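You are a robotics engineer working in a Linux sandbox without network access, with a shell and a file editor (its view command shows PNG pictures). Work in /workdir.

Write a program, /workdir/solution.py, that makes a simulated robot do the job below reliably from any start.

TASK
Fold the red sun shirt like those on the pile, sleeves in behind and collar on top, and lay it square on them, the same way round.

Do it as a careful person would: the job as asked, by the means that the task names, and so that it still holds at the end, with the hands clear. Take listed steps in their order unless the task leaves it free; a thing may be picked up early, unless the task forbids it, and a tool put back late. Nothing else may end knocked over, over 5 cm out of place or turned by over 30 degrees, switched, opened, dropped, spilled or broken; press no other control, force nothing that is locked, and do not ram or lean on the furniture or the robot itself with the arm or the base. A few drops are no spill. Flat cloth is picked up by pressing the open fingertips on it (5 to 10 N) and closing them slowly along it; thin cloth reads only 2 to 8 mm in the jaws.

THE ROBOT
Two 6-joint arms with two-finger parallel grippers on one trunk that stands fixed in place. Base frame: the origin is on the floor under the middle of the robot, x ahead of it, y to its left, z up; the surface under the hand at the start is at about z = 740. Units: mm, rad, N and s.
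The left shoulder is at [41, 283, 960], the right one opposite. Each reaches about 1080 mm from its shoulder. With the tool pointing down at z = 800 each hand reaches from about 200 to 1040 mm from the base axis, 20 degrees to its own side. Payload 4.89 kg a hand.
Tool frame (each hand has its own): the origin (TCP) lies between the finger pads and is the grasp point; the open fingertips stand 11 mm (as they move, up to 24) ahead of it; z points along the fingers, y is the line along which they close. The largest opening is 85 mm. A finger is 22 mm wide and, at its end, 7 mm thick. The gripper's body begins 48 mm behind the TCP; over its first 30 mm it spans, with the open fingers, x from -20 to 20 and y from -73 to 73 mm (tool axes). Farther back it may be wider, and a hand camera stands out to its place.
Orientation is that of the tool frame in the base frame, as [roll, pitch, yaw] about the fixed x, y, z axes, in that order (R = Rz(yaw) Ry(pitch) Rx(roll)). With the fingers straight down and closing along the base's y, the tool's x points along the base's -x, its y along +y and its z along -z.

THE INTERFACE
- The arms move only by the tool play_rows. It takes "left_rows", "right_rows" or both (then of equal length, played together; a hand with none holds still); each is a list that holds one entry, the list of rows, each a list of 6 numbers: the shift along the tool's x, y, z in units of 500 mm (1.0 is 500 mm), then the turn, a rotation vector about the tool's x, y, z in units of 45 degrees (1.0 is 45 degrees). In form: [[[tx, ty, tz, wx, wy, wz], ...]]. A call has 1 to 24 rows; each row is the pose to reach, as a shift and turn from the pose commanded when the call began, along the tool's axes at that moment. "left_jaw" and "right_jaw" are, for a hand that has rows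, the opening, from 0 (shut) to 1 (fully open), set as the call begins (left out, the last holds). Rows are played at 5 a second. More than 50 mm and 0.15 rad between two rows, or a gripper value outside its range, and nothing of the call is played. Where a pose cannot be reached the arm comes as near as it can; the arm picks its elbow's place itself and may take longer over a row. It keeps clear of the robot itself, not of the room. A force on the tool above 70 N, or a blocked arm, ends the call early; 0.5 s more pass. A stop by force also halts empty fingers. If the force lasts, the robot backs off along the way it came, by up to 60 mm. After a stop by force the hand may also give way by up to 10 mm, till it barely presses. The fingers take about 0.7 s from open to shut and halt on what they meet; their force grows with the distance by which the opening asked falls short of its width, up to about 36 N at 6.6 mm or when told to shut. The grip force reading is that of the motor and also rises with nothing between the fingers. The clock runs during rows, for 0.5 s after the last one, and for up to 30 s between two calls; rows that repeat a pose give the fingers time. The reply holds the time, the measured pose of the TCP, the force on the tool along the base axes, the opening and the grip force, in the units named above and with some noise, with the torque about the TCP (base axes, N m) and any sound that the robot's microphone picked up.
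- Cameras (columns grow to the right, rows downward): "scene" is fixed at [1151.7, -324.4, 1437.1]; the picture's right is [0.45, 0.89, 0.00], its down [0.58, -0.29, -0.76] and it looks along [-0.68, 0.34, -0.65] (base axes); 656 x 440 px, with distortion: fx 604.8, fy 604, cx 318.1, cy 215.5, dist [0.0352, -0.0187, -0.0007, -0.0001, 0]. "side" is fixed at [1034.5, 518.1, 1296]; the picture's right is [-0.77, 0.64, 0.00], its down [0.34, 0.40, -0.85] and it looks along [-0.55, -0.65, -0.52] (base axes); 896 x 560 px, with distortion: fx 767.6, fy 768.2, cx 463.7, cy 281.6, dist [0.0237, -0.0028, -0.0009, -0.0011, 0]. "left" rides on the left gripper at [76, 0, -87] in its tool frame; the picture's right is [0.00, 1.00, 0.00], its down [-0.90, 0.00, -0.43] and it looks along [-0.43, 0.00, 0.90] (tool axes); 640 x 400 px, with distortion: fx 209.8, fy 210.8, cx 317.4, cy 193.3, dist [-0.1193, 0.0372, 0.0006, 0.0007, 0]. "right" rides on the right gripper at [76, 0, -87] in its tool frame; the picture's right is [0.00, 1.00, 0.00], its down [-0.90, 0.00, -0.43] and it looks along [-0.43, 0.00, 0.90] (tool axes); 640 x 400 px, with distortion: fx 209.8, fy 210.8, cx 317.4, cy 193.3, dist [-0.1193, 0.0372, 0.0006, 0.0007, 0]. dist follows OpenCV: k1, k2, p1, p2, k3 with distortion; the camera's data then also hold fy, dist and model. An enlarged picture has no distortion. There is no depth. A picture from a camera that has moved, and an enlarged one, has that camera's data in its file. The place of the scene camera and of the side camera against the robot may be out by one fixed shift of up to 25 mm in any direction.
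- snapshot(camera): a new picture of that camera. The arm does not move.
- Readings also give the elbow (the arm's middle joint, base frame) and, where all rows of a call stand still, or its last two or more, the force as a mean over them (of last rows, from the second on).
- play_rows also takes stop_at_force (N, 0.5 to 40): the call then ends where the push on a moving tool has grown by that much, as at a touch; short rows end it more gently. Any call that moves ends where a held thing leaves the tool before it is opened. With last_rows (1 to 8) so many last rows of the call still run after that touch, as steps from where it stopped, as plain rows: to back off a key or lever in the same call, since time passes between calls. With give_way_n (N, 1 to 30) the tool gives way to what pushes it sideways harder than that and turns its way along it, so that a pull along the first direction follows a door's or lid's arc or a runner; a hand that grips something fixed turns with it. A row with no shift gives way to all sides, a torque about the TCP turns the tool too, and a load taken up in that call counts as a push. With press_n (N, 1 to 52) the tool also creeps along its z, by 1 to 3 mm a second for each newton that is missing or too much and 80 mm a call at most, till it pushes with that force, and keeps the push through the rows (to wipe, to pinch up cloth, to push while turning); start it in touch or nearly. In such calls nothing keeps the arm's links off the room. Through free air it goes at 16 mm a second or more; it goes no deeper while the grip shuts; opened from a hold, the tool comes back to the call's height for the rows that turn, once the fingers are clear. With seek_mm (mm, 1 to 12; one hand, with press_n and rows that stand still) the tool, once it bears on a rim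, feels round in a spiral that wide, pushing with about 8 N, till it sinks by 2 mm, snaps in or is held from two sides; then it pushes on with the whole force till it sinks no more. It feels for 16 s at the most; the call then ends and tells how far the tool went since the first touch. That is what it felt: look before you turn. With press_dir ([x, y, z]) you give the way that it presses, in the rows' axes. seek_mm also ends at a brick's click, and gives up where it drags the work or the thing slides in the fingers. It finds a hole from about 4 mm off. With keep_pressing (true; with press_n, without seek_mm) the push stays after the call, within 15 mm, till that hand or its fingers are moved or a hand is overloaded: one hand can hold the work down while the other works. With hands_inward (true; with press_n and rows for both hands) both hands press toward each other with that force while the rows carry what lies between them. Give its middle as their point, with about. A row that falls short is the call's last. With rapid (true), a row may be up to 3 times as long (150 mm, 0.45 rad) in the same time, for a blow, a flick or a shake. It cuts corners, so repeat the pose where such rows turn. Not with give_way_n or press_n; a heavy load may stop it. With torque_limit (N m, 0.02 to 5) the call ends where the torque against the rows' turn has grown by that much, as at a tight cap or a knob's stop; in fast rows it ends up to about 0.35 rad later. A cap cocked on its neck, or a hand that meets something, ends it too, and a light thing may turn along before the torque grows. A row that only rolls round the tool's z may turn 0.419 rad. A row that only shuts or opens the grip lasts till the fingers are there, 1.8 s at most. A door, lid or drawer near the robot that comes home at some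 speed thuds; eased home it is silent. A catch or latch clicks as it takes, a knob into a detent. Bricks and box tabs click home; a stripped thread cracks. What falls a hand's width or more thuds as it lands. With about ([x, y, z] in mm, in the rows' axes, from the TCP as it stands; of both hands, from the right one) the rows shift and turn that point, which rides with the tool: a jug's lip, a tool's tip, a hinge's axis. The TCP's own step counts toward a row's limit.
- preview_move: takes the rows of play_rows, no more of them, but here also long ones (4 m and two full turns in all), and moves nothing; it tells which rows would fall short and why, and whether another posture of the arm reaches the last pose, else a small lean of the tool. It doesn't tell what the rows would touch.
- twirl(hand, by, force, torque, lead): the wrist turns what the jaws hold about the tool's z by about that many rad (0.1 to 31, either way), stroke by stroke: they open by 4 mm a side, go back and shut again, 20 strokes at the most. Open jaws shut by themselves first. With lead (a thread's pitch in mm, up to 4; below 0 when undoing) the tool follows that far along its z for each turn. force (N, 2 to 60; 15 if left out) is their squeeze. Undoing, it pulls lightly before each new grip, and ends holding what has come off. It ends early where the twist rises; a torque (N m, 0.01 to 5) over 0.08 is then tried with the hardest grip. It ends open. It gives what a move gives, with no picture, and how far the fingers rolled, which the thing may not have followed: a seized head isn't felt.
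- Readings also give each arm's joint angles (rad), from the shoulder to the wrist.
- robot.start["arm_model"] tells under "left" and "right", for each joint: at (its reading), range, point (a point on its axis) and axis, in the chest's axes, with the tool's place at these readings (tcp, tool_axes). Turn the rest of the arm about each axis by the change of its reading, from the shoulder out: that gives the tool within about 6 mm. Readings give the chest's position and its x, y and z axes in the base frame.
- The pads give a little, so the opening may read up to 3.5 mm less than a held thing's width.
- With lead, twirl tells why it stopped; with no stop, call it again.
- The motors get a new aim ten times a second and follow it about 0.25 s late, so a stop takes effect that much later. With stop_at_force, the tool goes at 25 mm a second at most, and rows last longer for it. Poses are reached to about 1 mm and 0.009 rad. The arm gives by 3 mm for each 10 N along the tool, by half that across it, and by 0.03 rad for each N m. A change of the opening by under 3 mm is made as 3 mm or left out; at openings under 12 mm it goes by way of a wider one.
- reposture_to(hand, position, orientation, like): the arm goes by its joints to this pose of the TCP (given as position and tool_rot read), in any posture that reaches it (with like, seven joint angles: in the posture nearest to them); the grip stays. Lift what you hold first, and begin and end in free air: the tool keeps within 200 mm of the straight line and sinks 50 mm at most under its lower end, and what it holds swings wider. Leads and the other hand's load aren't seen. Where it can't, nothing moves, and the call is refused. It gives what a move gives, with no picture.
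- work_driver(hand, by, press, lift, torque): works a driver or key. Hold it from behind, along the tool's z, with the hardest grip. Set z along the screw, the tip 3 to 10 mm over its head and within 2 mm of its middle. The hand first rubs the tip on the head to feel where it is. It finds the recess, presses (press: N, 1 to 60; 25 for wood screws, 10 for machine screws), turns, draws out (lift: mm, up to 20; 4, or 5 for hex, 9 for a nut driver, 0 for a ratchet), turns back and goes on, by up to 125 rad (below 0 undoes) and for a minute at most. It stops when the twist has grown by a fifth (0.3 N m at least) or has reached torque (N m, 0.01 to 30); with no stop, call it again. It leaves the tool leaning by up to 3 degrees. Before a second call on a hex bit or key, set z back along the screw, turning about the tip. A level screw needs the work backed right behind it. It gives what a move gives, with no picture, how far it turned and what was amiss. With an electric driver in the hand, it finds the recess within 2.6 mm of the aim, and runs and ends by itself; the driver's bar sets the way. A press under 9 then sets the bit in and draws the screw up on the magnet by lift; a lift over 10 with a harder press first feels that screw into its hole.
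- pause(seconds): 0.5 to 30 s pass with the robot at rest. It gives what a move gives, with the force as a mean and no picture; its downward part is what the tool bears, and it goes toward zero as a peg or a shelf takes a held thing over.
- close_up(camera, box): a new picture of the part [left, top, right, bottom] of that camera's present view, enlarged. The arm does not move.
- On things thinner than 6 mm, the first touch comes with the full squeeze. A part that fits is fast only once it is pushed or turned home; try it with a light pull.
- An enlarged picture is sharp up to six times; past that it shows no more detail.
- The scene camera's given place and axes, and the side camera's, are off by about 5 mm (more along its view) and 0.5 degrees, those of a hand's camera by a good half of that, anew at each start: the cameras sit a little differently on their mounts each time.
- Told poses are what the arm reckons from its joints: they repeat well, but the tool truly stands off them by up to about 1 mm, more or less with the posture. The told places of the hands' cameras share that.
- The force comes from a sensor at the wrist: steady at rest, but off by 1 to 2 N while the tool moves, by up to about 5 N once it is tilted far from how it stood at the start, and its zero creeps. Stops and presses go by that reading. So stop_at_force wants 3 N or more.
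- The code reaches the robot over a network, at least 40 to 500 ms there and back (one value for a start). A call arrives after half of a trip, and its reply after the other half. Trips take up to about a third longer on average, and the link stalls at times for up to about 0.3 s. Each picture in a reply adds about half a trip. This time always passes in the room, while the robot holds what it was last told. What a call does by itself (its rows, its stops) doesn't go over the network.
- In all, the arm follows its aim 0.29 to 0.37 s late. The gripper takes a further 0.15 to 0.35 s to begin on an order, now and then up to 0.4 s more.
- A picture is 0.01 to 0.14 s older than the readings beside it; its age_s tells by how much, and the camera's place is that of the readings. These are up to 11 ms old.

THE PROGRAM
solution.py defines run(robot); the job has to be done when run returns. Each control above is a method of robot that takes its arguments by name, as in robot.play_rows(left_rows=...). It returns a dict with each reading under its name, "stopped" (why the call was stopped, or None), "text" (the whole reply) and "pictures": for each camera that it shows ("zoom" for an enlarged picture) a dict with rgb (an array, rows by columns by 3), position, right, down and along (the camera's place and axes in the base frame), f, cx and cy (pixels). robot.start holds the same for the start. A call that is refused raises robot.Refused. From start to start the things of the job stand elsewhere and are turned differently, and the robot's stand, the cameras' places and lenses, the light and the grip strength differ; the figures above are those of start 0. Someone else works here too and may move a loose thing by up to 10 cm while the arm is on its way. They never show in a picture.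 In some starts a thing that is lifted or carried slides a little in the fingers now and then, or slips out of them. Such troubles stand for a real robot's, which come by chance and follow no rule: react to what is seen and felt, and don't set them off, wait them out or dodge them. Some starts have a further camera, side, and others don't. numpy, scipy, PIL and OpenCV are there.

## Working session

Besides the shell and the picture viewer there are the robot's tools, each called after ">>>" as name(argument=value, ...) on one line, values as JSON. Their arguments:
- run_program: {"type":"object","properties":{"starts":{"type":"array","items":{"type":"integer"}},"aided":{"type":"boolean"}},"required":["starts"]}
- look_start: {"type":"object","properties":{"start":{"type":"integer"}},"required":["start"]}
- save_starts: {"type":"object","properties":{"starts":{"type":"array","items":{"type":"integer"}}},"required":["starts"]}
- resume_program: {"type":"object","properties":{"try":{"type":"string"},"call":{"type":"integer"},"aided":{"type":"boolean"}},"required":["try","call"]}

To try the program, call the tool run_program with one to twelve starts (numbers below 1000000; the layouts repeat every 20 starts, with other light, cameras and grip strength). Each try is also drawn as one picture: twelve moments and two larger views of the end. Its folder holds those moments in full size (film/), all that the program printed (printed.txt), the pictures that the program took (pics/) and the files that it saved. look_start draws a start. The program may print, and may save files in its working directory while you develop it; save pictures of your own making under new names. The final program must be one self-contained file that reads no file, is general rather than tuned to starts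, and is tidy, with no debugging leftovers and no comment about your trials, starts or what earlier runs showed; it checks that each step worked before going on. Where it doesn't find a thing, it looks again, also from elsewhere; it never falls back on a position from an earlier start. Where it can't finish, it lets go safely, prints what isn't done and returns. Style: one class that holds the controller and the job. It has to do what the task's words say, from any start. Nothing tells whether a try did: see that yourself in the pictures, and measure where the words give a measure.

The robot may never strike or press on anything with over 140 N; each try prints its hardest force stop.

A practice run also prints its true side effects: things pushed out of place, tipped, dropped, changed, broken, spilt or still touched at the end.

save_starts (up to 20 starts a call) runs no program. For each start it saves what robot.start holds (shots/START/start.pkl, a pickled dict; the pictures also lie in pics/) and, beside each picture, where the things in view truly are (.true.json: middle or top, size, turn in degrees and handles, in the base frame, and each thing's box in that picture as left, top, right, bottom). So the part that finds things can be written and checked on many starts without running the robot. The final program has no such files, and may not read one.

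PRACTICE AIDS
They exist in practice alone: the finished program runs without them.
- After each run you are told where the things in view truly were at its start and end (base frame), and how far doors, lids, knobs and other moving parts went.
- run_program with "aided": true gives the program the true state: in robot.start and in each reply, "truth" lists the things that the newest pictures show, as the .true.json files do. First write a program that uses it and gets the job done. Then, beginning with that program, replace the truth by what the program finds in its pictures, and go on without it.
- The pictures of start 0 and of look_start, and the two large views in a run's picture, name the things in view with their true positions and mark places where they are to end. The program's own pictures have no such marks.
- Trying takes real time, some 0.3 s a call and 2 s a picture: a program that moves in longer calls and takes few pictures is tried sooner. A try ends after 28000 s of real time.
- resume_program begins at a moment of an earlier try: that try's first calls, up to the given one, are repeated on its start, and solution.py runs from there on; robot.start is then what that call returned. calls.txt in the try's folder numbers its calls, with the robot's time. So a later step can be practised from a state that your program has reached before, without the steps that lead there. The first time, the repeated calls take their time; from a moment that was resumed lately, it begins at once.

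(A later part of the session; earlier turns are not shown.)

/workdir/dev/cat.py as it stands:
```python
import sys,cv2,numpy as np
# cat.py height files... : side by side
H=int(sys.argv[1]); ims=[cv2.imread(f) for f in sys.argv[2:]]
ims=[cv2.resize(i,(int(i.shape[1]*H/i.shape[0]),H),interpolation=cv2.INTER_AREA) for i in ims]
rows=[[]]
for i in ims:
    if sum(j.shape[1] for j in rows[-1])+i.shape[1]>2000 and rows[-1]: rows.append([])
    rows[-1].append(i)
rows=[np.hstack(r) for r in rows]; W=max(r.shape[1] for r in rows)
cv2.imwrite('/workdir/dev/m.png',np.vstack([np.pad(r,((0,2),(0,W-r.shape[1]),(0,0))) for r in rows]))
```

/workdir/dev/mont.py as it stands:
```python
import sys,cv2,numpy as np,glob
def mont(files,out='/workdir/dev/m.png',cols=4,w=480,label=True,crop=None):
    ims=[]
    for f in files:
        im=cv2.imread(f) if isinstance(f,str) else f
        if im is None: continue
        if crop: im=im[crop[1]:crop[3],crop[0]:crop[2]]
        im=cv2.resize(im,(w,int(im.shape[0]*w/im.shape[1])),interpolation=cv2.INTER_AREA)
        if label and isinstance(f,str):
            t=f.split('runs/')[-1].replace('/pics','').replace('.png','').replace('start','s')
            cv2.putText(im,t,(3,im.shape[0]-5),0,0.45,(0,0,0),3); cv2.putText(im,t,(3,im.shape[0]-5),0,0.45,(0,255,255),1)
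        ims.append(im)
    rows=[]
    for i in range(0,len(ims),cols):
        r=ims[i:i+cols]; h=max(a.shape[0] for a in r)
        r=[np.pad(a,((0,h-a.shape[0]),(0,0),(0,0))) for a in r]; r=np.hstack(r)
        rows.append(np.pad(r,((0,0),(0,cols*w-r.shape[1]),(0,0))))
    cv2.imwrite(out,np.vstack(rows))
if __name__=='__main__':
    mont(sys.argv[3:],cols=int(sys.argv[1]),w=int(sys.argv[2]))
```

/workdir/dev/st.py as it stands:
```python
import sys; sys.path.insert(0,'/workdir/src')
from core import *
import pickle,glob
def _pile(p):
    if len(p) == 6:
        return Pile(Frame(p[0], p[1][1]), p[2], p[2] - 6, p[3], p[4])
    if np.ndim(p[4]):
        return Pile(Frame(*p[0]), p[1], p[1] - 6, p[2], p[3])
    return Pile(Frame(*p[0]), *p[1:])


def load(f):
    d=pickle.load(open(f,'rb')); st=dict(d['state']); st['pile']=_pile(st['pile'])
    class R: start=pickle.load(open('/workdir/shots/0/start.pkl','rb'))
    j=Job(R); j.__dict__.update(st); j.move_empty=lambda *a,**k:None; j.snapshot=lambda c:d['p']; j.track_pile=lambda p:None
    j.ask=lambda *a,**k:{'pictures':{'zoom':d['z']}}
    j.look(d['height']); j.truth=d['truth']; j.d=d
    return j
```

>>> run_program(starts=[18,19,13,7,2,12], aided=true)

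```text
start 18: the program ran to its end; ended at 203 s after 91 calls; force stops 0; side effects: none; picture: runs/034_start18/film.png
truly, at the start (base frame, mm): red sun shirt middle [822.0, 9.0, 766.0], its own corners (two of the hem, then the upper outer ends) [[840.0, 1.0, 741.0], [806.0, 60.0, 741.0], [784.0, 96.0, 745.0], [888.0, -64.0, 741.0]], the middle of its top edge [822.0, 124.0, 741.0], 24% lying open; folded sun shirt middle [839.0, -335.0, 771.0], turned -108.0 degrees; folded sun shirt middle [846.0, -344.0, 750.0], turned -111.0 degrees
truly, at the end (base frame, mm): red sun shirt middle [771.0, 153.0, 746.0], its own corners (two of the hem, then the upper outer ends) [[887.0, -64.0, 742.0], [722.0, -66.0, 758.0], [765.0, 233.0, 768.0], [944.0, 237.0, 741.0]], the middle of its top edge [739.0, 346.0, 742.0], 68% lying open; folded sun shirt middle [839.0, -335.0, 771.0], turned -108.0 degrees; folded sun shirt middle [846.0, -344.0, 750.0], turned -111.0 degrees

start 19: the program ran to its end; ended at 283 s after 146 calls; force stops 0; side effects: none; picture: runs/034_start19/film.png
truly, at the start (base frame, mm): red sun shirt middle [822.0, 9.0, 766.0], its own corners (two of the hem, then the upper outer ends) [[840.0, 1.0, 741.0], [806.0, 60.0, 741.0], [784.0, 96.0, 745.0], [888.0, -64.0, 741.0]], the middle of its top edge [822.0, 124.0, 741.0], 24% lying open; folded sun shirt middle [893.0, -248.0, 771.0], turned -122.0 degrees; folded sun shirt middle [896.0, -256.0, 750.0], turned -124.0 degrees
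truly, at the end (base frame, mm): red sun shirt middle [892.0, -232.0, 794.0], its own corners (two of the hem, then the upper outer ends) [[987.0, -190.0, 745.0], [957.0, -302.0, 792.0], [926.0, -279.0, 801.0], [990.0, -233.0, 784.0]], the middle of its top edge [977.0, -301.0, 785.0], 31% lying open; folded sun shirt middle [897.0, -242.0, 771.0], turned -118.0 degrees; folded sun shirt middle [889.0, -244.0, 750.0], turned -121.0 degrees

start 13: the program ran to its end; ended at 80 s after 41 calls; force stops 0; side effects: none; picture: runs/034_start13/film.png
truly, at the start (base frame, mm): red sun shirt middle [822.0, 9.0, 766.0], its own corners (two of the hem, then the upper outer ends) [[840.0, 1.0, 741.0], [806.0, 60.0, 741.0], [784.0, 96.0, 745.0], [888.0, -64.0, 741.0]], the middle of its top edge [822.0, 124.0, 741.0], 24% lying open
truly, at the end (base frame, mm): red sun shirt middle [795.0, 218.0, 748.0], its own corners (two of the hem, then the upper outer ends) [[856.0, 176.0, 742.0], [697.0, -33.0, 753.0], [957.0, 98.0, 741.0], [700.0, 401.0, 768.0]], the middle of its top edge [908.0, 348.0, 748.0], 58% lying open; folded sun shirt middle [908.0, -233.0, 771.0], turned -74.0 degrees; folded sun shirt middle [921.0, -232.0, 750.0], turned -76.0 degrees

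start 7: the program ran to its end; ended at 348 s after 162 calls; force stops 0; side effects: none; picture: runs/034_start7/film.png
truly, at the start (base frame, mm): red sun shirt middle [822.0, 9.0, 766.0], its own corners (two of the hem, then the upper outer ends) [[840.0, 1.0, 741.0], [806.0, 60.0, 741.0], [784.0, 96.0, 745.0], [888.0, -64.0, 741.0]], the middle of its top edge [822.0, 124.0, 741.0], 24% lying open; folded sun shirt middle [822.0, -335.0, 771.0], turned -102.0 degrees; folded sun shirt middle [830.0, -348.0, 750.0], turned -105.0 degrees
truly, at the end (base frame, mm): red sun shirt middle [828.0, -332.0, 796.0], its own corners (two of the hem, then the upper outer ends) [[920.0, -293.0, 793.0], [900.0, -354.0, 786.0], [882.0, -400.0, 785.0], [871.0, -322.0, 802.0]], the middle of its top edge [947.0, -350.0, 776.0], 31% lying open; folded sun shirt middle [828.0, -330.0, 771.0], turned -98.0 degrees; folded sun shirt middle [829.0, -345.0, 750.0], turned -101.0 degrees

start 2: the program ran to its end; ended at 389 s after 189 calls; force stops 0; side effects: none; picture: runs/034_start2/film.png
truly, at the start (base frame, mm): red sun shirt middle [822.0, 9.0, 766.0], its own corners (two of the hem, then the upper outer ends) [[840.0, 1.0, 741.0], [806.0, 60.0, 741.0], [784.0, 96.0, 745.0], [888.0, -64.0, 741.0]], the middle of its top edge [822.0, 124.0, 741.0], 24% lying open
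truly, at the end (base frame, mm): red sun shirt middle [863.0, -302.0, 795.0], its own corners (two of the hem, then the upper outer ends) [[985.0, -303.0, 789.0], [941.0, -367.0, 793.0], [854.0, -372.0, 793.0], [884.0, -320.0, 800.0]], the middle of its top edge [956.0, -355.0, 794.0], 27% lying open; folded sun shirt middle [882.0, -307.0, 771.0], turned -121.0 degrees; folded sun shirt middle [872.0, -306.0, 750.0], turned -123.0 degrees

start 12: the program ran to its end; ended at 378 s after 174 calls; force stops 0; side effects: none; picture: runs/034_start12/film.png
truly, at the start (base frame, mm): red sun shirt middle [822.0, 9.0, 766.0], its own corners (two of the hem, then the upper outer ends) [[840.0, 1.0, 741.0], [806.0, 60.0, 741.0], [784.0, 96.0, 745.0], [888.0, -64.0, 741.0]], the middle of its top edge [822.0, 124.0, 741.0], 24% lying open; folded sun shirt middle [856.0, -261.0, 771.0], turned -115.0 degrees; folded sun shirt middle [860.0, -268.0, 750.0], turned -117.0 degrees
truly, at the end (base frame, mm): red sun shirt middle [849.0, -254.0, 795.0], its own corners (two of the hem, then the upper outer ends) [[976.0, -227.0, 791.0], [908.0, -335.0, 787.0], [856.0, -291.0, 791.0], [891.0, -254.0, 796.0]], the middle of its top edge [952.0, -300.0, 783.0], 29% lying open; folded sun shirt middle [860.0, -257.0, 771.0], turned -113.0 degrees; folded sun shirt middle [858.0, -262.0, 750.0], turned -115.0 degrees
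```

```bash
cd /workdir/dev; for k in 18 19 13 7 2 12; do echo == $k; grep -E "^LOOK.*flat|^made|TROUBLE|^packet|^offset|^overhang|PAT|cuff_in True|Error|lay_by_hem \[" ../runs/034_start$k/log.txt | cut -c1-150; done; python3 cat.py 330 ../runs/034_start{19,7,2,12}/s0*.png; ls ../runs/034_start{19,7,2,12}/s0*.png | wc -l
```

```text
== 18
LOOK 1 call 13 t 13.3 None / flat -3.71 [801, 139] 65 sleeves [('0.07', [731, 38]), ('0.05', [803, 126])] 
LOOK 2 call 24 t 37.8 strip /letters flat -4.84 [871, 457] 97 sleeves [('0.13', [796, 59]), ('0.01', [817, 465])] 
LOOK 3 call 39 t 77.4 pair sun/letters flat -1.39 [743, 316] 73 sleeves [('0.71', [931, -12]), ('0.10', [642, 317])] hem 0.02 -61
LOOK 4 call 54 t 113.6 pair / flat -0.79 [756, 288] 103 sleeves [('0.29', [680, -88]), ('0.17', [691, 340])] hem 1.00 -2
  > lay_by_hem [-2.1, np.False_]
LOOK 5 call 70 t 159.2 hem / flat 0.84 [890, 347] 83 sleeves [('0.51', [664, 262]), ('0.07', [979, -56])] hem 1.00 -95
made 1 [84, 83, 81, 81, 80, 78, 77, 74, 72, 71, 68, 66, 65, 63, 63, 60, 59, 59]
TROUBLE a side did not fold in straight
TROUBLE a side did not fold in straight
== 19
LOOK 1 call 13 t 12.9 None / flat -2.48 [815, 79] 98 sleeves [('0.06', [790, 124]), ('0.05', [724, 32])] 
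LOOK 2 call 24 t 36.7 strip sun/letters flat -5.00 [762, 506] 79 sleeves [('0.04', [813, 112]), ('0.03', [779, 481])] 
LOOK 3 call 39 t 70.2 pair sun/ flat -5.00 [663, 362] 65 sleeves [('0.32', [873, 179]), ('0.06', [721, -57])] hem 0.99 -33
  > lay_by_hem [-32.7, False]
LOOK 4 call 55 t 111.2 hem / flat 0.80 [884, 357] 85 sleeves [('0.09', [701, -38]), ('0.09', [984, -55])] hem 1.00 -93
made 1 [92, 92, 94, 93, 92, 93, 90, 88, 85, 84, 82, 81, 78, 77, 78, 77, 77, 77]
made -1 [83, 83, 83, 82, 80, 80, 81, 81, 81, 79, 79, 79, 78, 78, 77, 75, 75, 75]
packet 221 179 1 0.9
overhang [-4.  8.] [  1. -20.   0. -19.]
packet 221 178 1 0.9
offset [-1. -8.] -6.3
overhang [36. 12.] [ 11. -11.  16. -17.]
TROUBLE cloth sticks out over the pile
TROUBLE cloth sticks out over the pile
== 13
LOOK 1 call 13 t 15.2 None / flat -3.70 [802, 133] 65 sleeves [('0.07', [793, 123]), ('0.02', [731, 26])] 
LOOK 2 call 24 t 42.0 strip /letters flat -4.93 [753, 508] 94 sleeves [('0.09', [787, 114]), ('0.01', [802, 495])] 
TROUBLE the robot refused a call (row 1 steps farther than a row can; nothing moved)
TROUBLE the robot refused a call (row 1 steps farther than a row can; nothing moved)
== 7
LOOK 1 call 13 t 14.9 None / flat -3.80 [798, 138] 65 sleeves [('0.06', [789, 126]), ('0.02', [728, 29])] 
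LOOK 2 call 28 t 48.7 strip sun/letters flat -5.00 [771, 481] 73 sleeves [('0.06', [742, 141]), ('0.03', [807, 500])] 
LOOK 3 call 43 t 83.7 pair sun/ flat -1.38 [722, 330] 106 sleeves [('0.08', [924, 214]), ('0.07', [689, -94])] hem 0.98 -7
  > lay_by_hem [-6.8, False]
LOOK 4 call 59 t 127.1 hem / flat 0.66 [895, 331] 82 sleeves [('0.07', [700, -47]), ('0.06', [981, -73])] hem 1.00 -95
  > lay_by_hem [-94.6, np.False_]
LOOK 5 call 75 t 174.1 hem / flat 0.75 [861, 329] 87 sleeves [('0.08', [694, -54]), ('0.07', [976, -84])] hem 0.99 -95
made 1 [97, 95, 95, 93, 93, 91, 87, 85, 85, 82, 75, 73, 73, 71, 72, 70, 68, 65]
made -1 [99, 103, 105, 102, 97, 96, 93, 94, 94, 92, 82, 81, 80, 80, 79, 78, 77, 76]
packet 223 205 0 0.88
overhang [-6. 11.] [  0. -18.   1. -20.]
packet 224 205 1 0.88
offset [ 16. -21.] 1.1
TROUBLE it does not lie square on the pile
TROUBLE it does not lie square on the pile
== 2
LOOK 1 call 13 t 14.9 None / flat -3.71 [799, 139] 65 sleeves [('0.06', [793, 129]), ('0.03', [729, 34])] 
LOOK 2 call 24 t 40.6 strip / flat -2.88 [780, 453] 110 sleeves [('0.05', [776, 61]), ('0.01', [809, 446])] 
LOOK 3 call 39 t 77.9 pair sun/ flat -1.53 [728, 428] 101 sleeves [('0.70', [931, 47]), ('0.15', [664, -66])] hem 0.03 19
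LOOK 4 call 54 t 117.2 pair sun/ flat -0.92 [762, 388] 97 sleeves [('0.07', [929, -1]), ('0.04', [671, -57])] hem 0.98 -2
  > lay_by_hem [-2.0, False]
LOOK 5 call 70 t 160.0 hem / flat 0.87 [894, 351] 83 sleeves [('0.09', [984, -71]), ('0.05', [706, -33])] hem 0.98 -99
made 1 [85, 84, 86, 87, 87, 85, 84, 83, 82, 80, 80, 80, 78, 78, 78, 77, 76, 77]
made -1 [103, 102, 101, 98, 96, 95, 93, 93, 93, 93, 93, 91, 90, 88, 85, 84, 82, 81]
packet 219 191 -4 0.9
overhang [-4.  9.] [ -0. -18.   1. -20.]
packet 219 191 -4 0.9
offset [-13. -10.] 1.8
overhang [11.  9.] [ 18. -19.  19. -21.]
overhang [12.  6.] [ 17. -26.  19. -24.]
BEFORE PAT 819.0 [863.0, -301.0, 795.0]
AFTER PAT 816.0 [863.0, -302.0, 795.0]
== 12
LOOK 1 call 13 t 17.0 None / flat -3.69 [797, 139] 65 sleeves [('0.06', [726, 37]), ('0.05', [796, 127])] 
LOOK 2 call 24 t 48.2 strip sun/letters flat -5.00 [772, 516] 75 sleeves [('0.16', [824, 501]), ('0.05', [808, 98])] 
LOOK 3 call 39 t 88.5 pair sun/ flat -1.08 [728, 392] 104 sleeves [('0.09', [925, 280]), ('0.05', [907, 3])] hem 0.96 -2
  > lay_by_hem [-2.0, False]
LOOK 4 call 55 t 134.4 hem / flat 0.83 [888, 341] 83 sleeves [('0.08', [976, -73]), ('0.07', [699, -38])] hem 0.99 -96
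made 1 [80, 81, 82, 84, 83, 85, 83, 82, 82, 82, 82, 80, 76, 76, 77, 79, 80, 79]
made -1 [83, 83, 84, 83, 82, 81, 81, 80, 80, 82, 83, 83, 83, 84, 83, 83, 82, 83]
packet 211 173 2 0.94
overhang [-5. 10.] [ -2. -18.  -1. -19.]
packet 213 175 5 0.92
offset [ 2. -2.] -2.0
overhang [ 7. 11.] [  9.  -8.  12. -12.]
overhang [ 9. 11.] [  9.  -7.  13. -13.]
BEFORE PAT 819.0 [849.0, -253.0, 798.0]
AFTER PAT 818.0 [849.0, -254.0, 795.0]
19
```

View /workdir/dev/m.png

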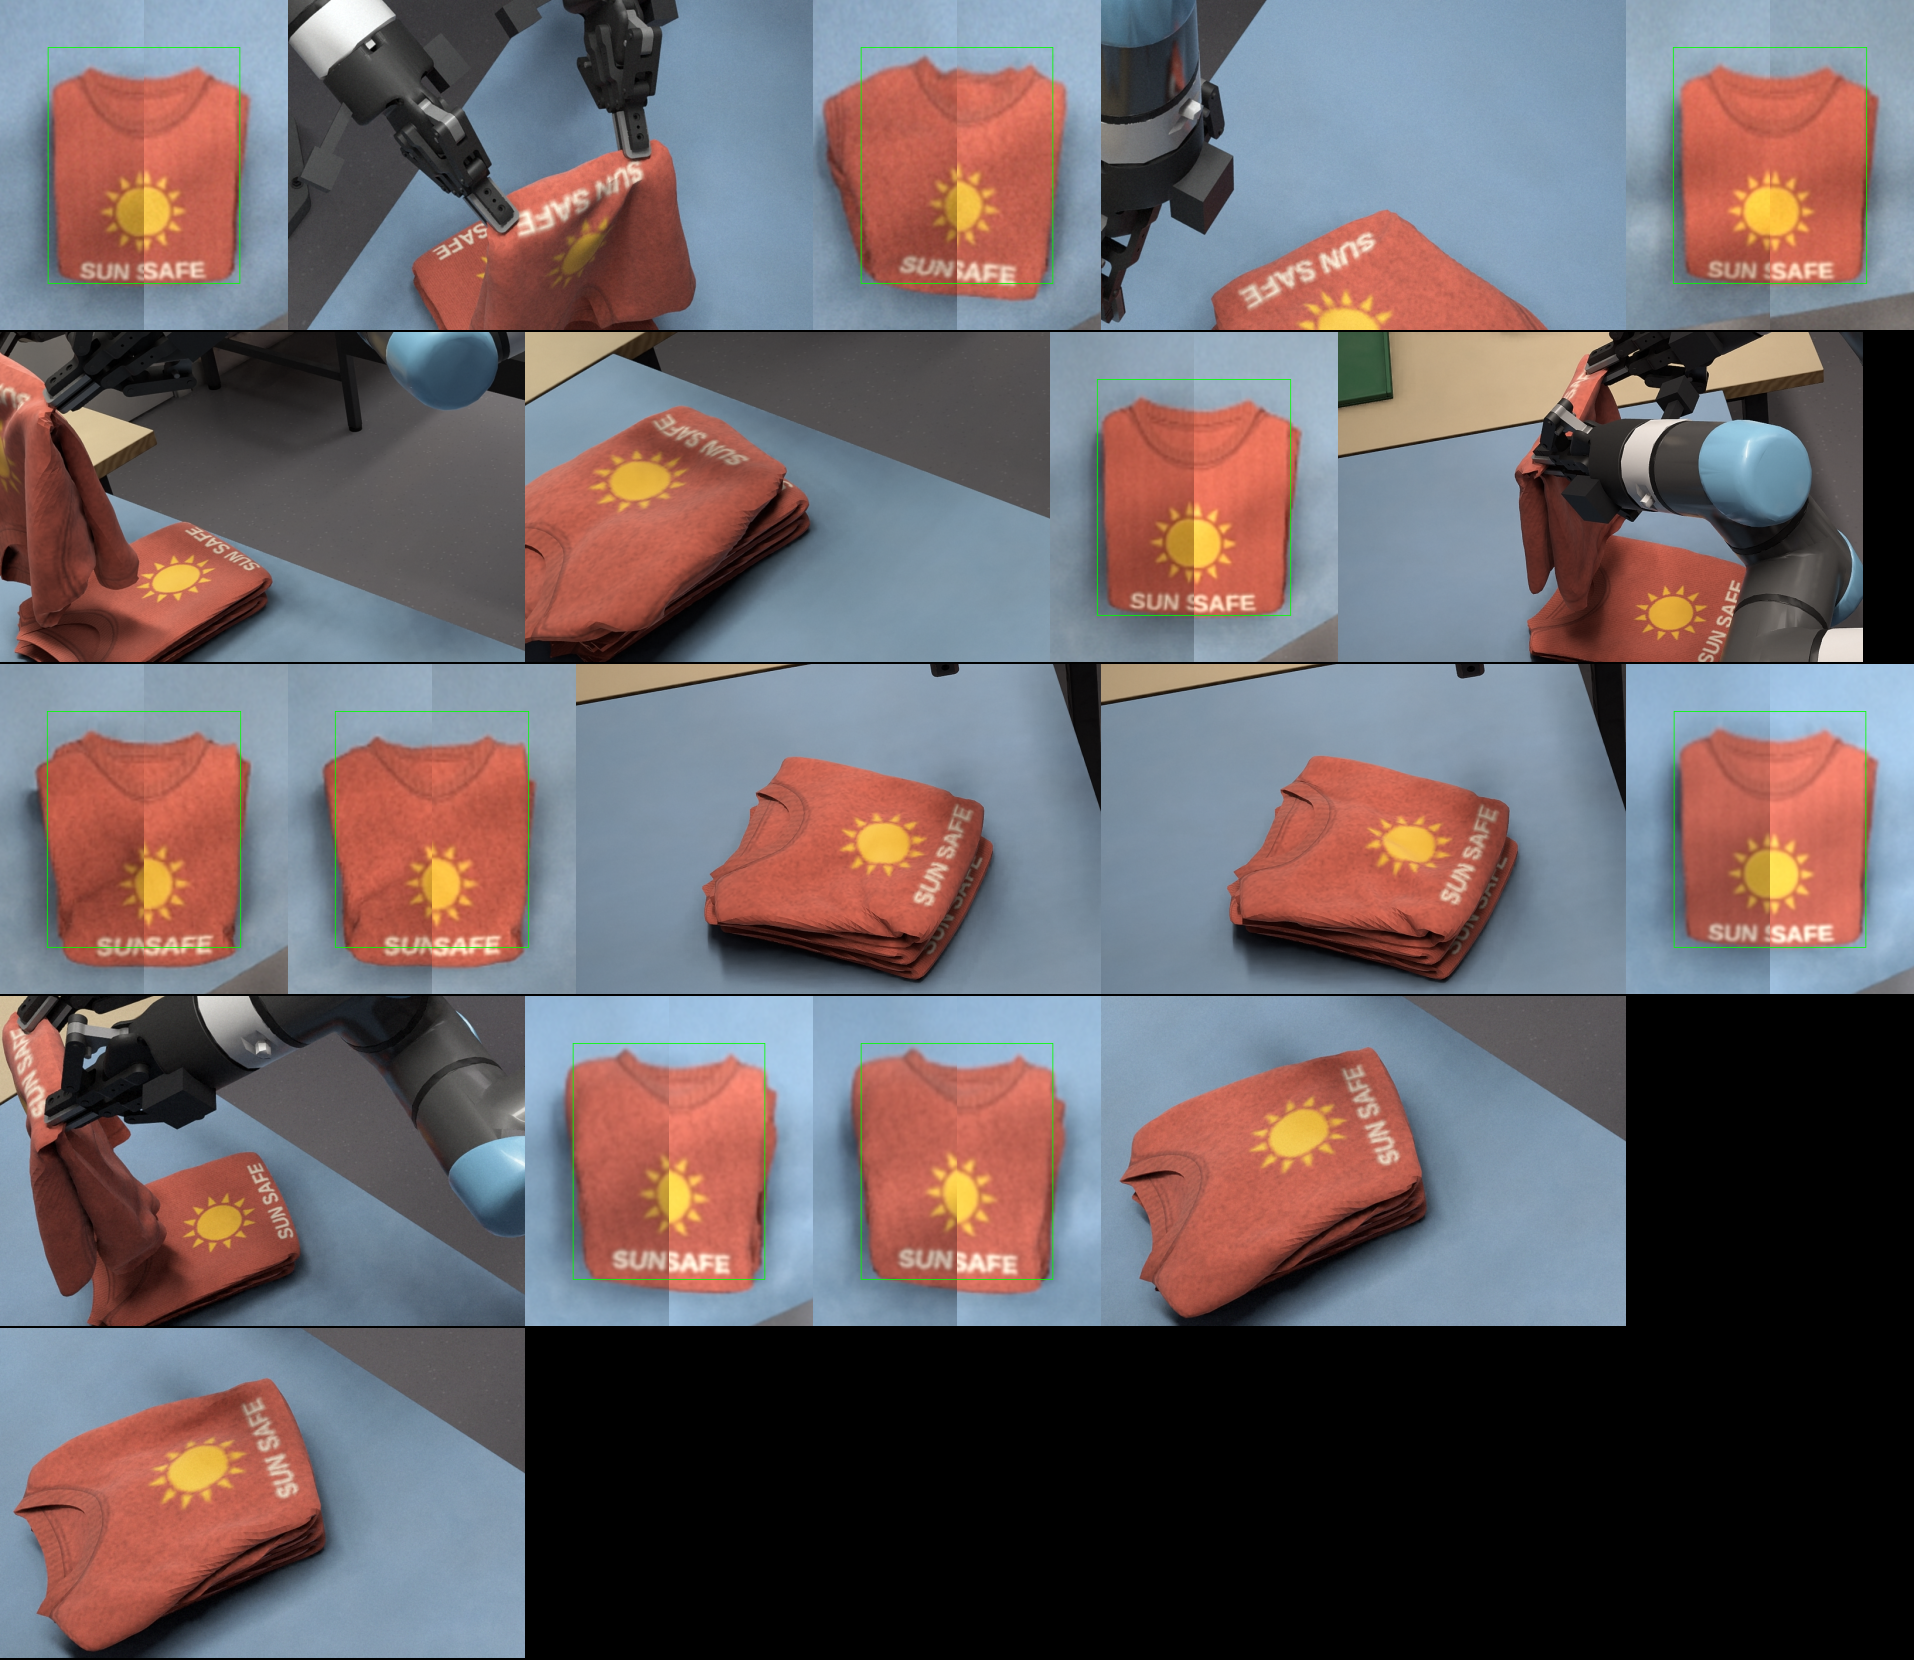

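```bash
cd /workdir/dev; tail -22 ../runs/034_start13/log.txt | cut -c1-170 | head -14; python3 crop.py -450 40 -260 290 1.45 5 034_start19:4,5,6,7  034_start18:5 034_start7:5,6,7,8 034_start18:5-,6 034_start2:5,6,7,8 034_start7:4 034_start12:4,5,6,7; for k in 18 19 7 2 12; do grep -E "> fold_over|> fold_side " ../runs/034_start$k/log.txt | cut -c1-120; done
```

```text
    play 26 2  t 49.4 L [829, 491, 29] yaw-6 lean0 e1 w26.0 R [788, 108, 30] yaw4 lean5 e1 w26.3  real 6
    play 27 3 {'stop_at_force': 4} t 51.5 L [830, 491, 8] yaw-6 lean0 e12 w26.0  real 13
    play 28 2 {'press_n': 6} t 54.0 L [830, 491, 6] yaw-6 lean0 e2 w2.0  real 17
    play 29 3 {'stop_at_force': 4} t 56.2 R [788, 108, 4] yaw4 lean5 e8 w26.3  real 17
    play 30 2 {'press_n': 6} t 58.2 R [788, 109, 4] yaw4 lean5 e1 w2.5  real 18
    play 31 14  t 62.0 L [805, 318, 455] yaw-5 lean7 e4 w2.5 R [777, -47, 452] yaw5 lean15 e3 w2.5  real 26
    play 32 7 {'stop_at_force': 3} t 65.5 L [814, 372, 454] yaw-5 lean7 e36 w2.5 R [771, -103, 454] yaw5 lean15 e37 w2.5  real 21
  < hang ['..', 232.3]
    play 33 24  t 71.1 L [725, 430, 25] yaw-1 lean40 e4 w2.5 R [714, -33, 26] yaw9 lean40 e1 w2.5  real 36
TROUBLE the robot refused a call (row 1 steps farther than a row can; nothing moved)
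    play 35 2  t 73.0 L [725, 430, 25] yaw-1 lean41 e0 w36.4 R [714, -33, 26] yaw9 lean40 e0 w36.4  real 11
    play 36 3  t 74.4 L [725, 431, 95] yaw-1 lean20 e1 w36.4 R [713, -33, 95] yaw9 lean20 e1 w36.4  real 8
Not done: the shirt does not lie neatly folded on the pile, because the robot refused a call (row 1 steps farther than a row can; nothing moved).
TROUBLE the robot refused a call (row 1 steps farther than a row can; nothing moved)
  > fold_side [[[890, 347], 83.4], 1]
  > fold_over [[[[658, 265], [897, 237]], [[708, -35], [835, -50]]], 173.4, 0.6, 15]
  > fold_side [[[884, 357], 84.6], 1]
  > fold_over [[[[701, 301], [853, 287]], [[695, -46], [849, -60]]], 174.6, 0.6, 15]
  > fold_side [[[729, 352], 91.4], -1]
  > fold_over [[[[967, 256], [708, 250]], [[880, -54], [746, -57]]], 181.4, 0.6, 15]
  > fold_over [[[[692, -68], [687, 331]], [[796, -62], [791, 324]]], 89.8, 0.6, 25]
  > fold_side [[[861, 329], 87.0], 1]
  > fold_over [[[[693, 288], [823, 281]], [[690, -60], [846, -68]]], 177.0, 0.6, 15]
  > fold_side [[[745, 321], 88.8], -1]
  > fold_over [[[[931, 236], [769, 239]], [[880, -86], [743, -83]]], 178.8, 0.6, 15]
  > fold_over [[[[696, -83], [704, 289]], [[800, -88], [808, 289]]], 88.6, 0.6, 25]
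  > fold_side [[[894, 351], 83.4], 1]
  > fold_over [[[[712, 304], [860, 287]], [[703, -41], [846, -58]]], 173.4, 0.6, 15]
  > fold_side [[[735, 342], 89.5], -1]
  > fold_over [[[[963, 233], [718, 235]], [[873, -73], [739, -72]]], 179.5, 0.6, 15]
  > fold_over [[[[687, -75], [692, 315]], [[791, -80], [796, 320]]], 90.2, 0.6, 25]
  > fold_side [[[888, 341], 82.8], 1]
  > fold_over [[[[690, 289], [867, 266]], [[695, -49], [834, -66]]], 172.8, 0.6, 15]
  > fold_side [[[735, 335], 89.1], -1]
  > fold_over [[[[948, 229], [731, 232]], [[876, -69], [730, -66]]], 179.1, 0.6, 15]
  > fold_over [[[[684, -75], [690, 309]], [[788, -74], [794, 303]]], 88.8, 0.6, 25]
```

View /workdir/dev/m.png

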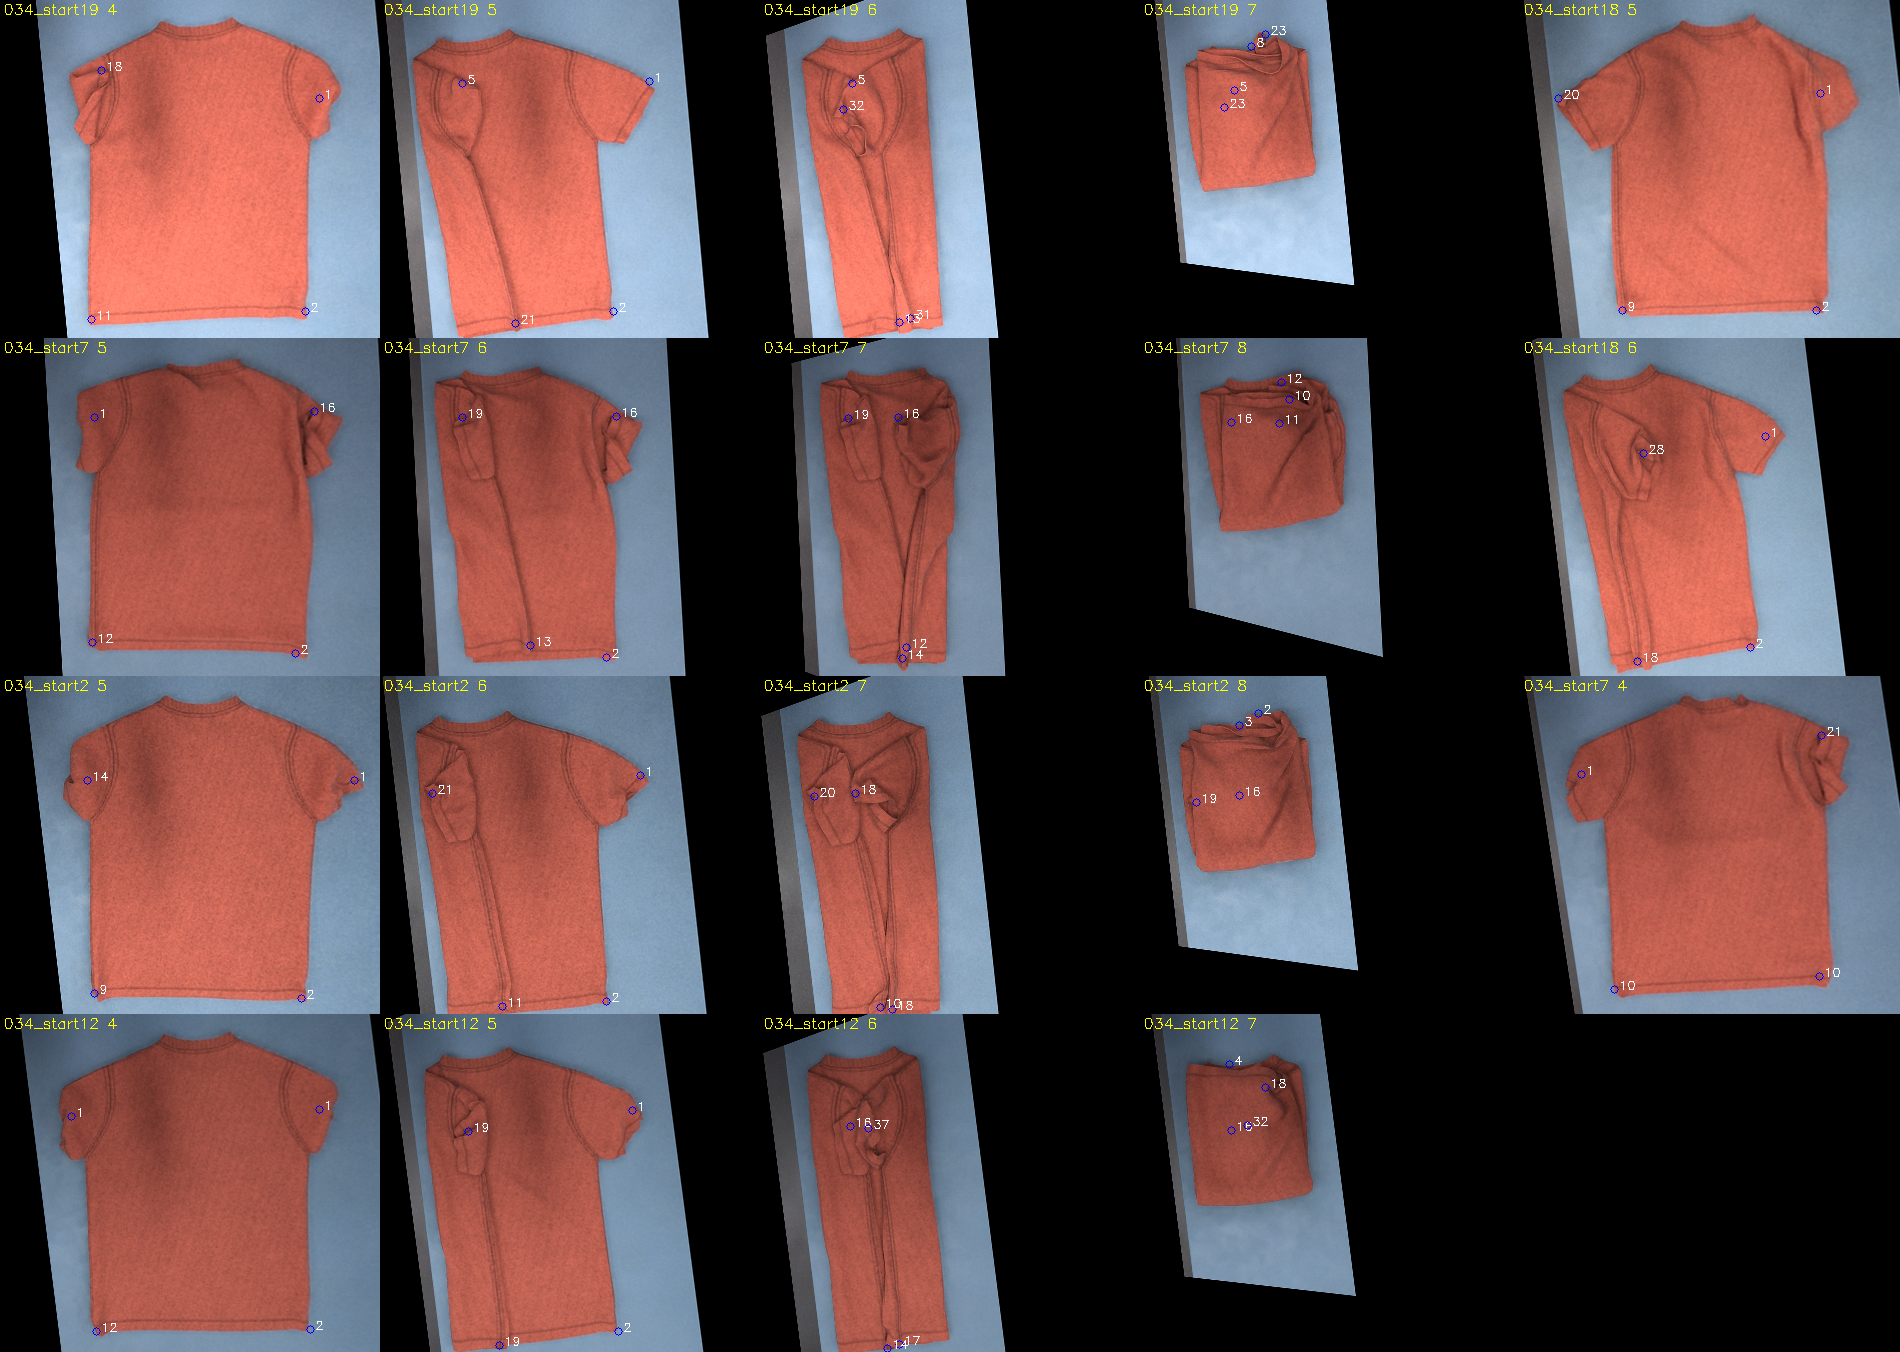

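```bash
cd /workdir/dev; for r in 033_start16 033_start8 033_start1 033_start3 034_start19 034_start7 034_start2 034_start12; do echo $r; grep -A9 "> fold_hem" ../runs/$r/log.txt | grep -E "press_n|fold_over" | cut -c1-130; done; grep -A14 "> fold_hem" ../runs/034_start19/log.txt | cut -c1-150; python3 crop.py -460 -330 20 260 0.5 4 033_start16:7-,9 033_start8:6-,8 033_start1:6-,8 033_start3:10-,12 034_start19:4-,6 034_start7:5-,7 034_start2:5-,7 034_start12:4-,6; cp m.png m1.png;  python3 crop.py -130 40 20 260 0.5 4 033_start16:7-,10 033_start8:6-,9 033_start1:6-,9 033_start3:10-,13 034_start19:4-,7 034_start7:5-,8 034_start2:5-,8 034_start12:4-,7; python3 -c "
import cv2,numpy as np
cv2.imwrite('m.png',np.vstack([cv2.imread('m1.png'),cv2.imread('m.png')]))"
```

```text
033_start16
  > fold_over [[[[669, -89], [677, 305]], [[789, -91], [797, 299]]], 87.8, 0.6, 25]
    play 125 2 {'press_n': 6} t 281.4 L [677, -91, 10] yaw-12 lean30 e0 w2.4  real 9
    play 127 2 {'press_n': 6} t 285.8 R [781, -92, 7] yaw8 lean15 e1 w3.3  real 9
033_start8
  > fold_over [[[[677, -63], [682, 336]], [[797, -61], [802, 333]]], 89.7, 0.6, 25]
    play 104 2 {'press_n': 6} t 267.6 L [685, -65, 10] yaw-10 lean30 e1 w2.3  real 11
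    play 106 2 {'press_n': 6} t 276.4 R [789, -61, 7] yaw10 lean15 e1 w5.3  real 42
033_start1
  > fold_over [[[[675, -73], [678, 307]], [[795, -77], [798, 304]]], 88.5, 0.6, 25]
    play 105 2 {'press_n': 6} t 264.7 L [683, -75, 9] yaw-12 lean30 e0 w2.0  real 10
    play 107 2 {'press_n': 6} t 269.4 R [787, -78, 7] yaw8 lean15 e1 w2.0  real 12
033_start3
  > fold_over [[[[676, -79], [667, 304]], [[796, -80], [787, 308]]], 91.0, 0.6, 25]
    play 167 2 {'press_n': 6} t 429.3 L [685, -81, 11] yaw-9 lean35 e1 w2.3  real 8
    play 169 2 {'press_n': 6} t 434.0 R [792, -80, 6] yaw11 lean10 e1 w3.5  real 12
034_start19
  > fold_over [[[[692, -68], [687, 331]], [[796, -62], [791, 324]]], 89.8, 0.6, 25]
    play 89 2 {'press_n': 6} t 183.3 L [701, -68, 10] yaw-10 lean35 e0 w2.3  real 13
    play 91 2 {'press_n': 6} t 187.5 R [789, -63, 7] yaw10 lean15 e0 w2.9  real 11
034_start7
  > fold_over [[[[696, -83], [704, 289]], [[800, -88], [808, 289]]], 88.6, 0.6, 25]
    play 109 2 {'press_n': 6} t 247.3 L [704, -85, 12] yaw-11 lean35 e0 w3.0  real 17
    play 111 2 {'press_n': 6} t 255.6 R [793, -89, 6] yaw9 lean15 e1 w4.4  real 63
034_start2
  > fold_over [[[[687, -75], [692, 315]], [[791, -80], [796, 320]]], 90.2, 0.6, 25]
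    play 104 2 {'press_n': 6} t 241.0 L [696, -75, 11] yaw-10 lean35 e1 w4.0  real 16
    play 106 2 {'press_n': 6} t 245.8 R [784, -81, 6] yaw10 lean15 e0 w2.8  real 18
034_start12
  > fold_over [[[[684, -75], [690, 309]], [[788, -74], [794, 303]]], 88.8, 0.6, 25]
    play 89 2 {'press_n': 6} t 225.8 L [692, -77, 9] yaw-11 lean35 e0 w7.6  real 37
    play 91 2 {'press_n': 6} t 234.3 R [780, -74, 9] yaw-1 lean20 e1 w3.2  real 41
  > fold_hem [[[744, 351], 89.8]]
  > fold_over [[[[692, -68], [687, 331]], [[796, -62], [791, 324]]], 89.8, 0.6, 25]
    play 86 10  t 177.8 L [701, -68, 95] yaw-10 lean35 e1 w25.9 R [789, -64, 91] yaw10 lean15 e4 w26.5  real 3
    play 87 2  t 178.9 L [701, -68, 39] yaw-10 lean35 e1 w25.9 R [789, -63, 39] yaw10 lean15 e1 w26.5  real 1
    play 88 3 {'stop_at_force': 4} t 181.0 L [701, -68, 10] yaw-10 lean35 e14 w25.9  real 7
    play 89 2 {'press_n': 6} t 183.3 L [701, -68, 10] yaw-10 lean35 e0 w2.3  real 13
    play 90 3 {'stop_at_force': 4} t 185.7 R [789, -64, 7] yaw10 lean15 e11 w26.5  real 14
    play 91 2 {'press_n': 6} t 187.5 R [789, -63, 7] yaw10 lean15 e0 w2.9  real 11
    play 92 24  t 193.2 L [695, 329, 32] yaw-10 lean39 e1 w2.3 R [785, 323, 24] yaw10 lean50 e7 w2.9  real 42
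    play 93 2  t 195.0 L [695, 329, 32] yaw-10 lean39 e1 w36.4 R [785, 323, 25] yaw10 lean50 e1 w36.0  real 15
    play 94 2  t 197.0 L [695, 328, 101] yaw-10 lean50 e1 w36.4 R [785, 324, 101] yaw10 lean45 e1 w35.6  real 10
  < fold_hem [[744, 351], 89.8]
  > stack [[[744, 351], 89.8]]
  > find_packet [[[744, 351], 89.8]]
    play 95 16  t 200.9 L [797, 199, 431] yaw0 lean8 e3 w85.1 R [759, -326, 259] yaw-0 lean0 e10 w84.8  real 3
```

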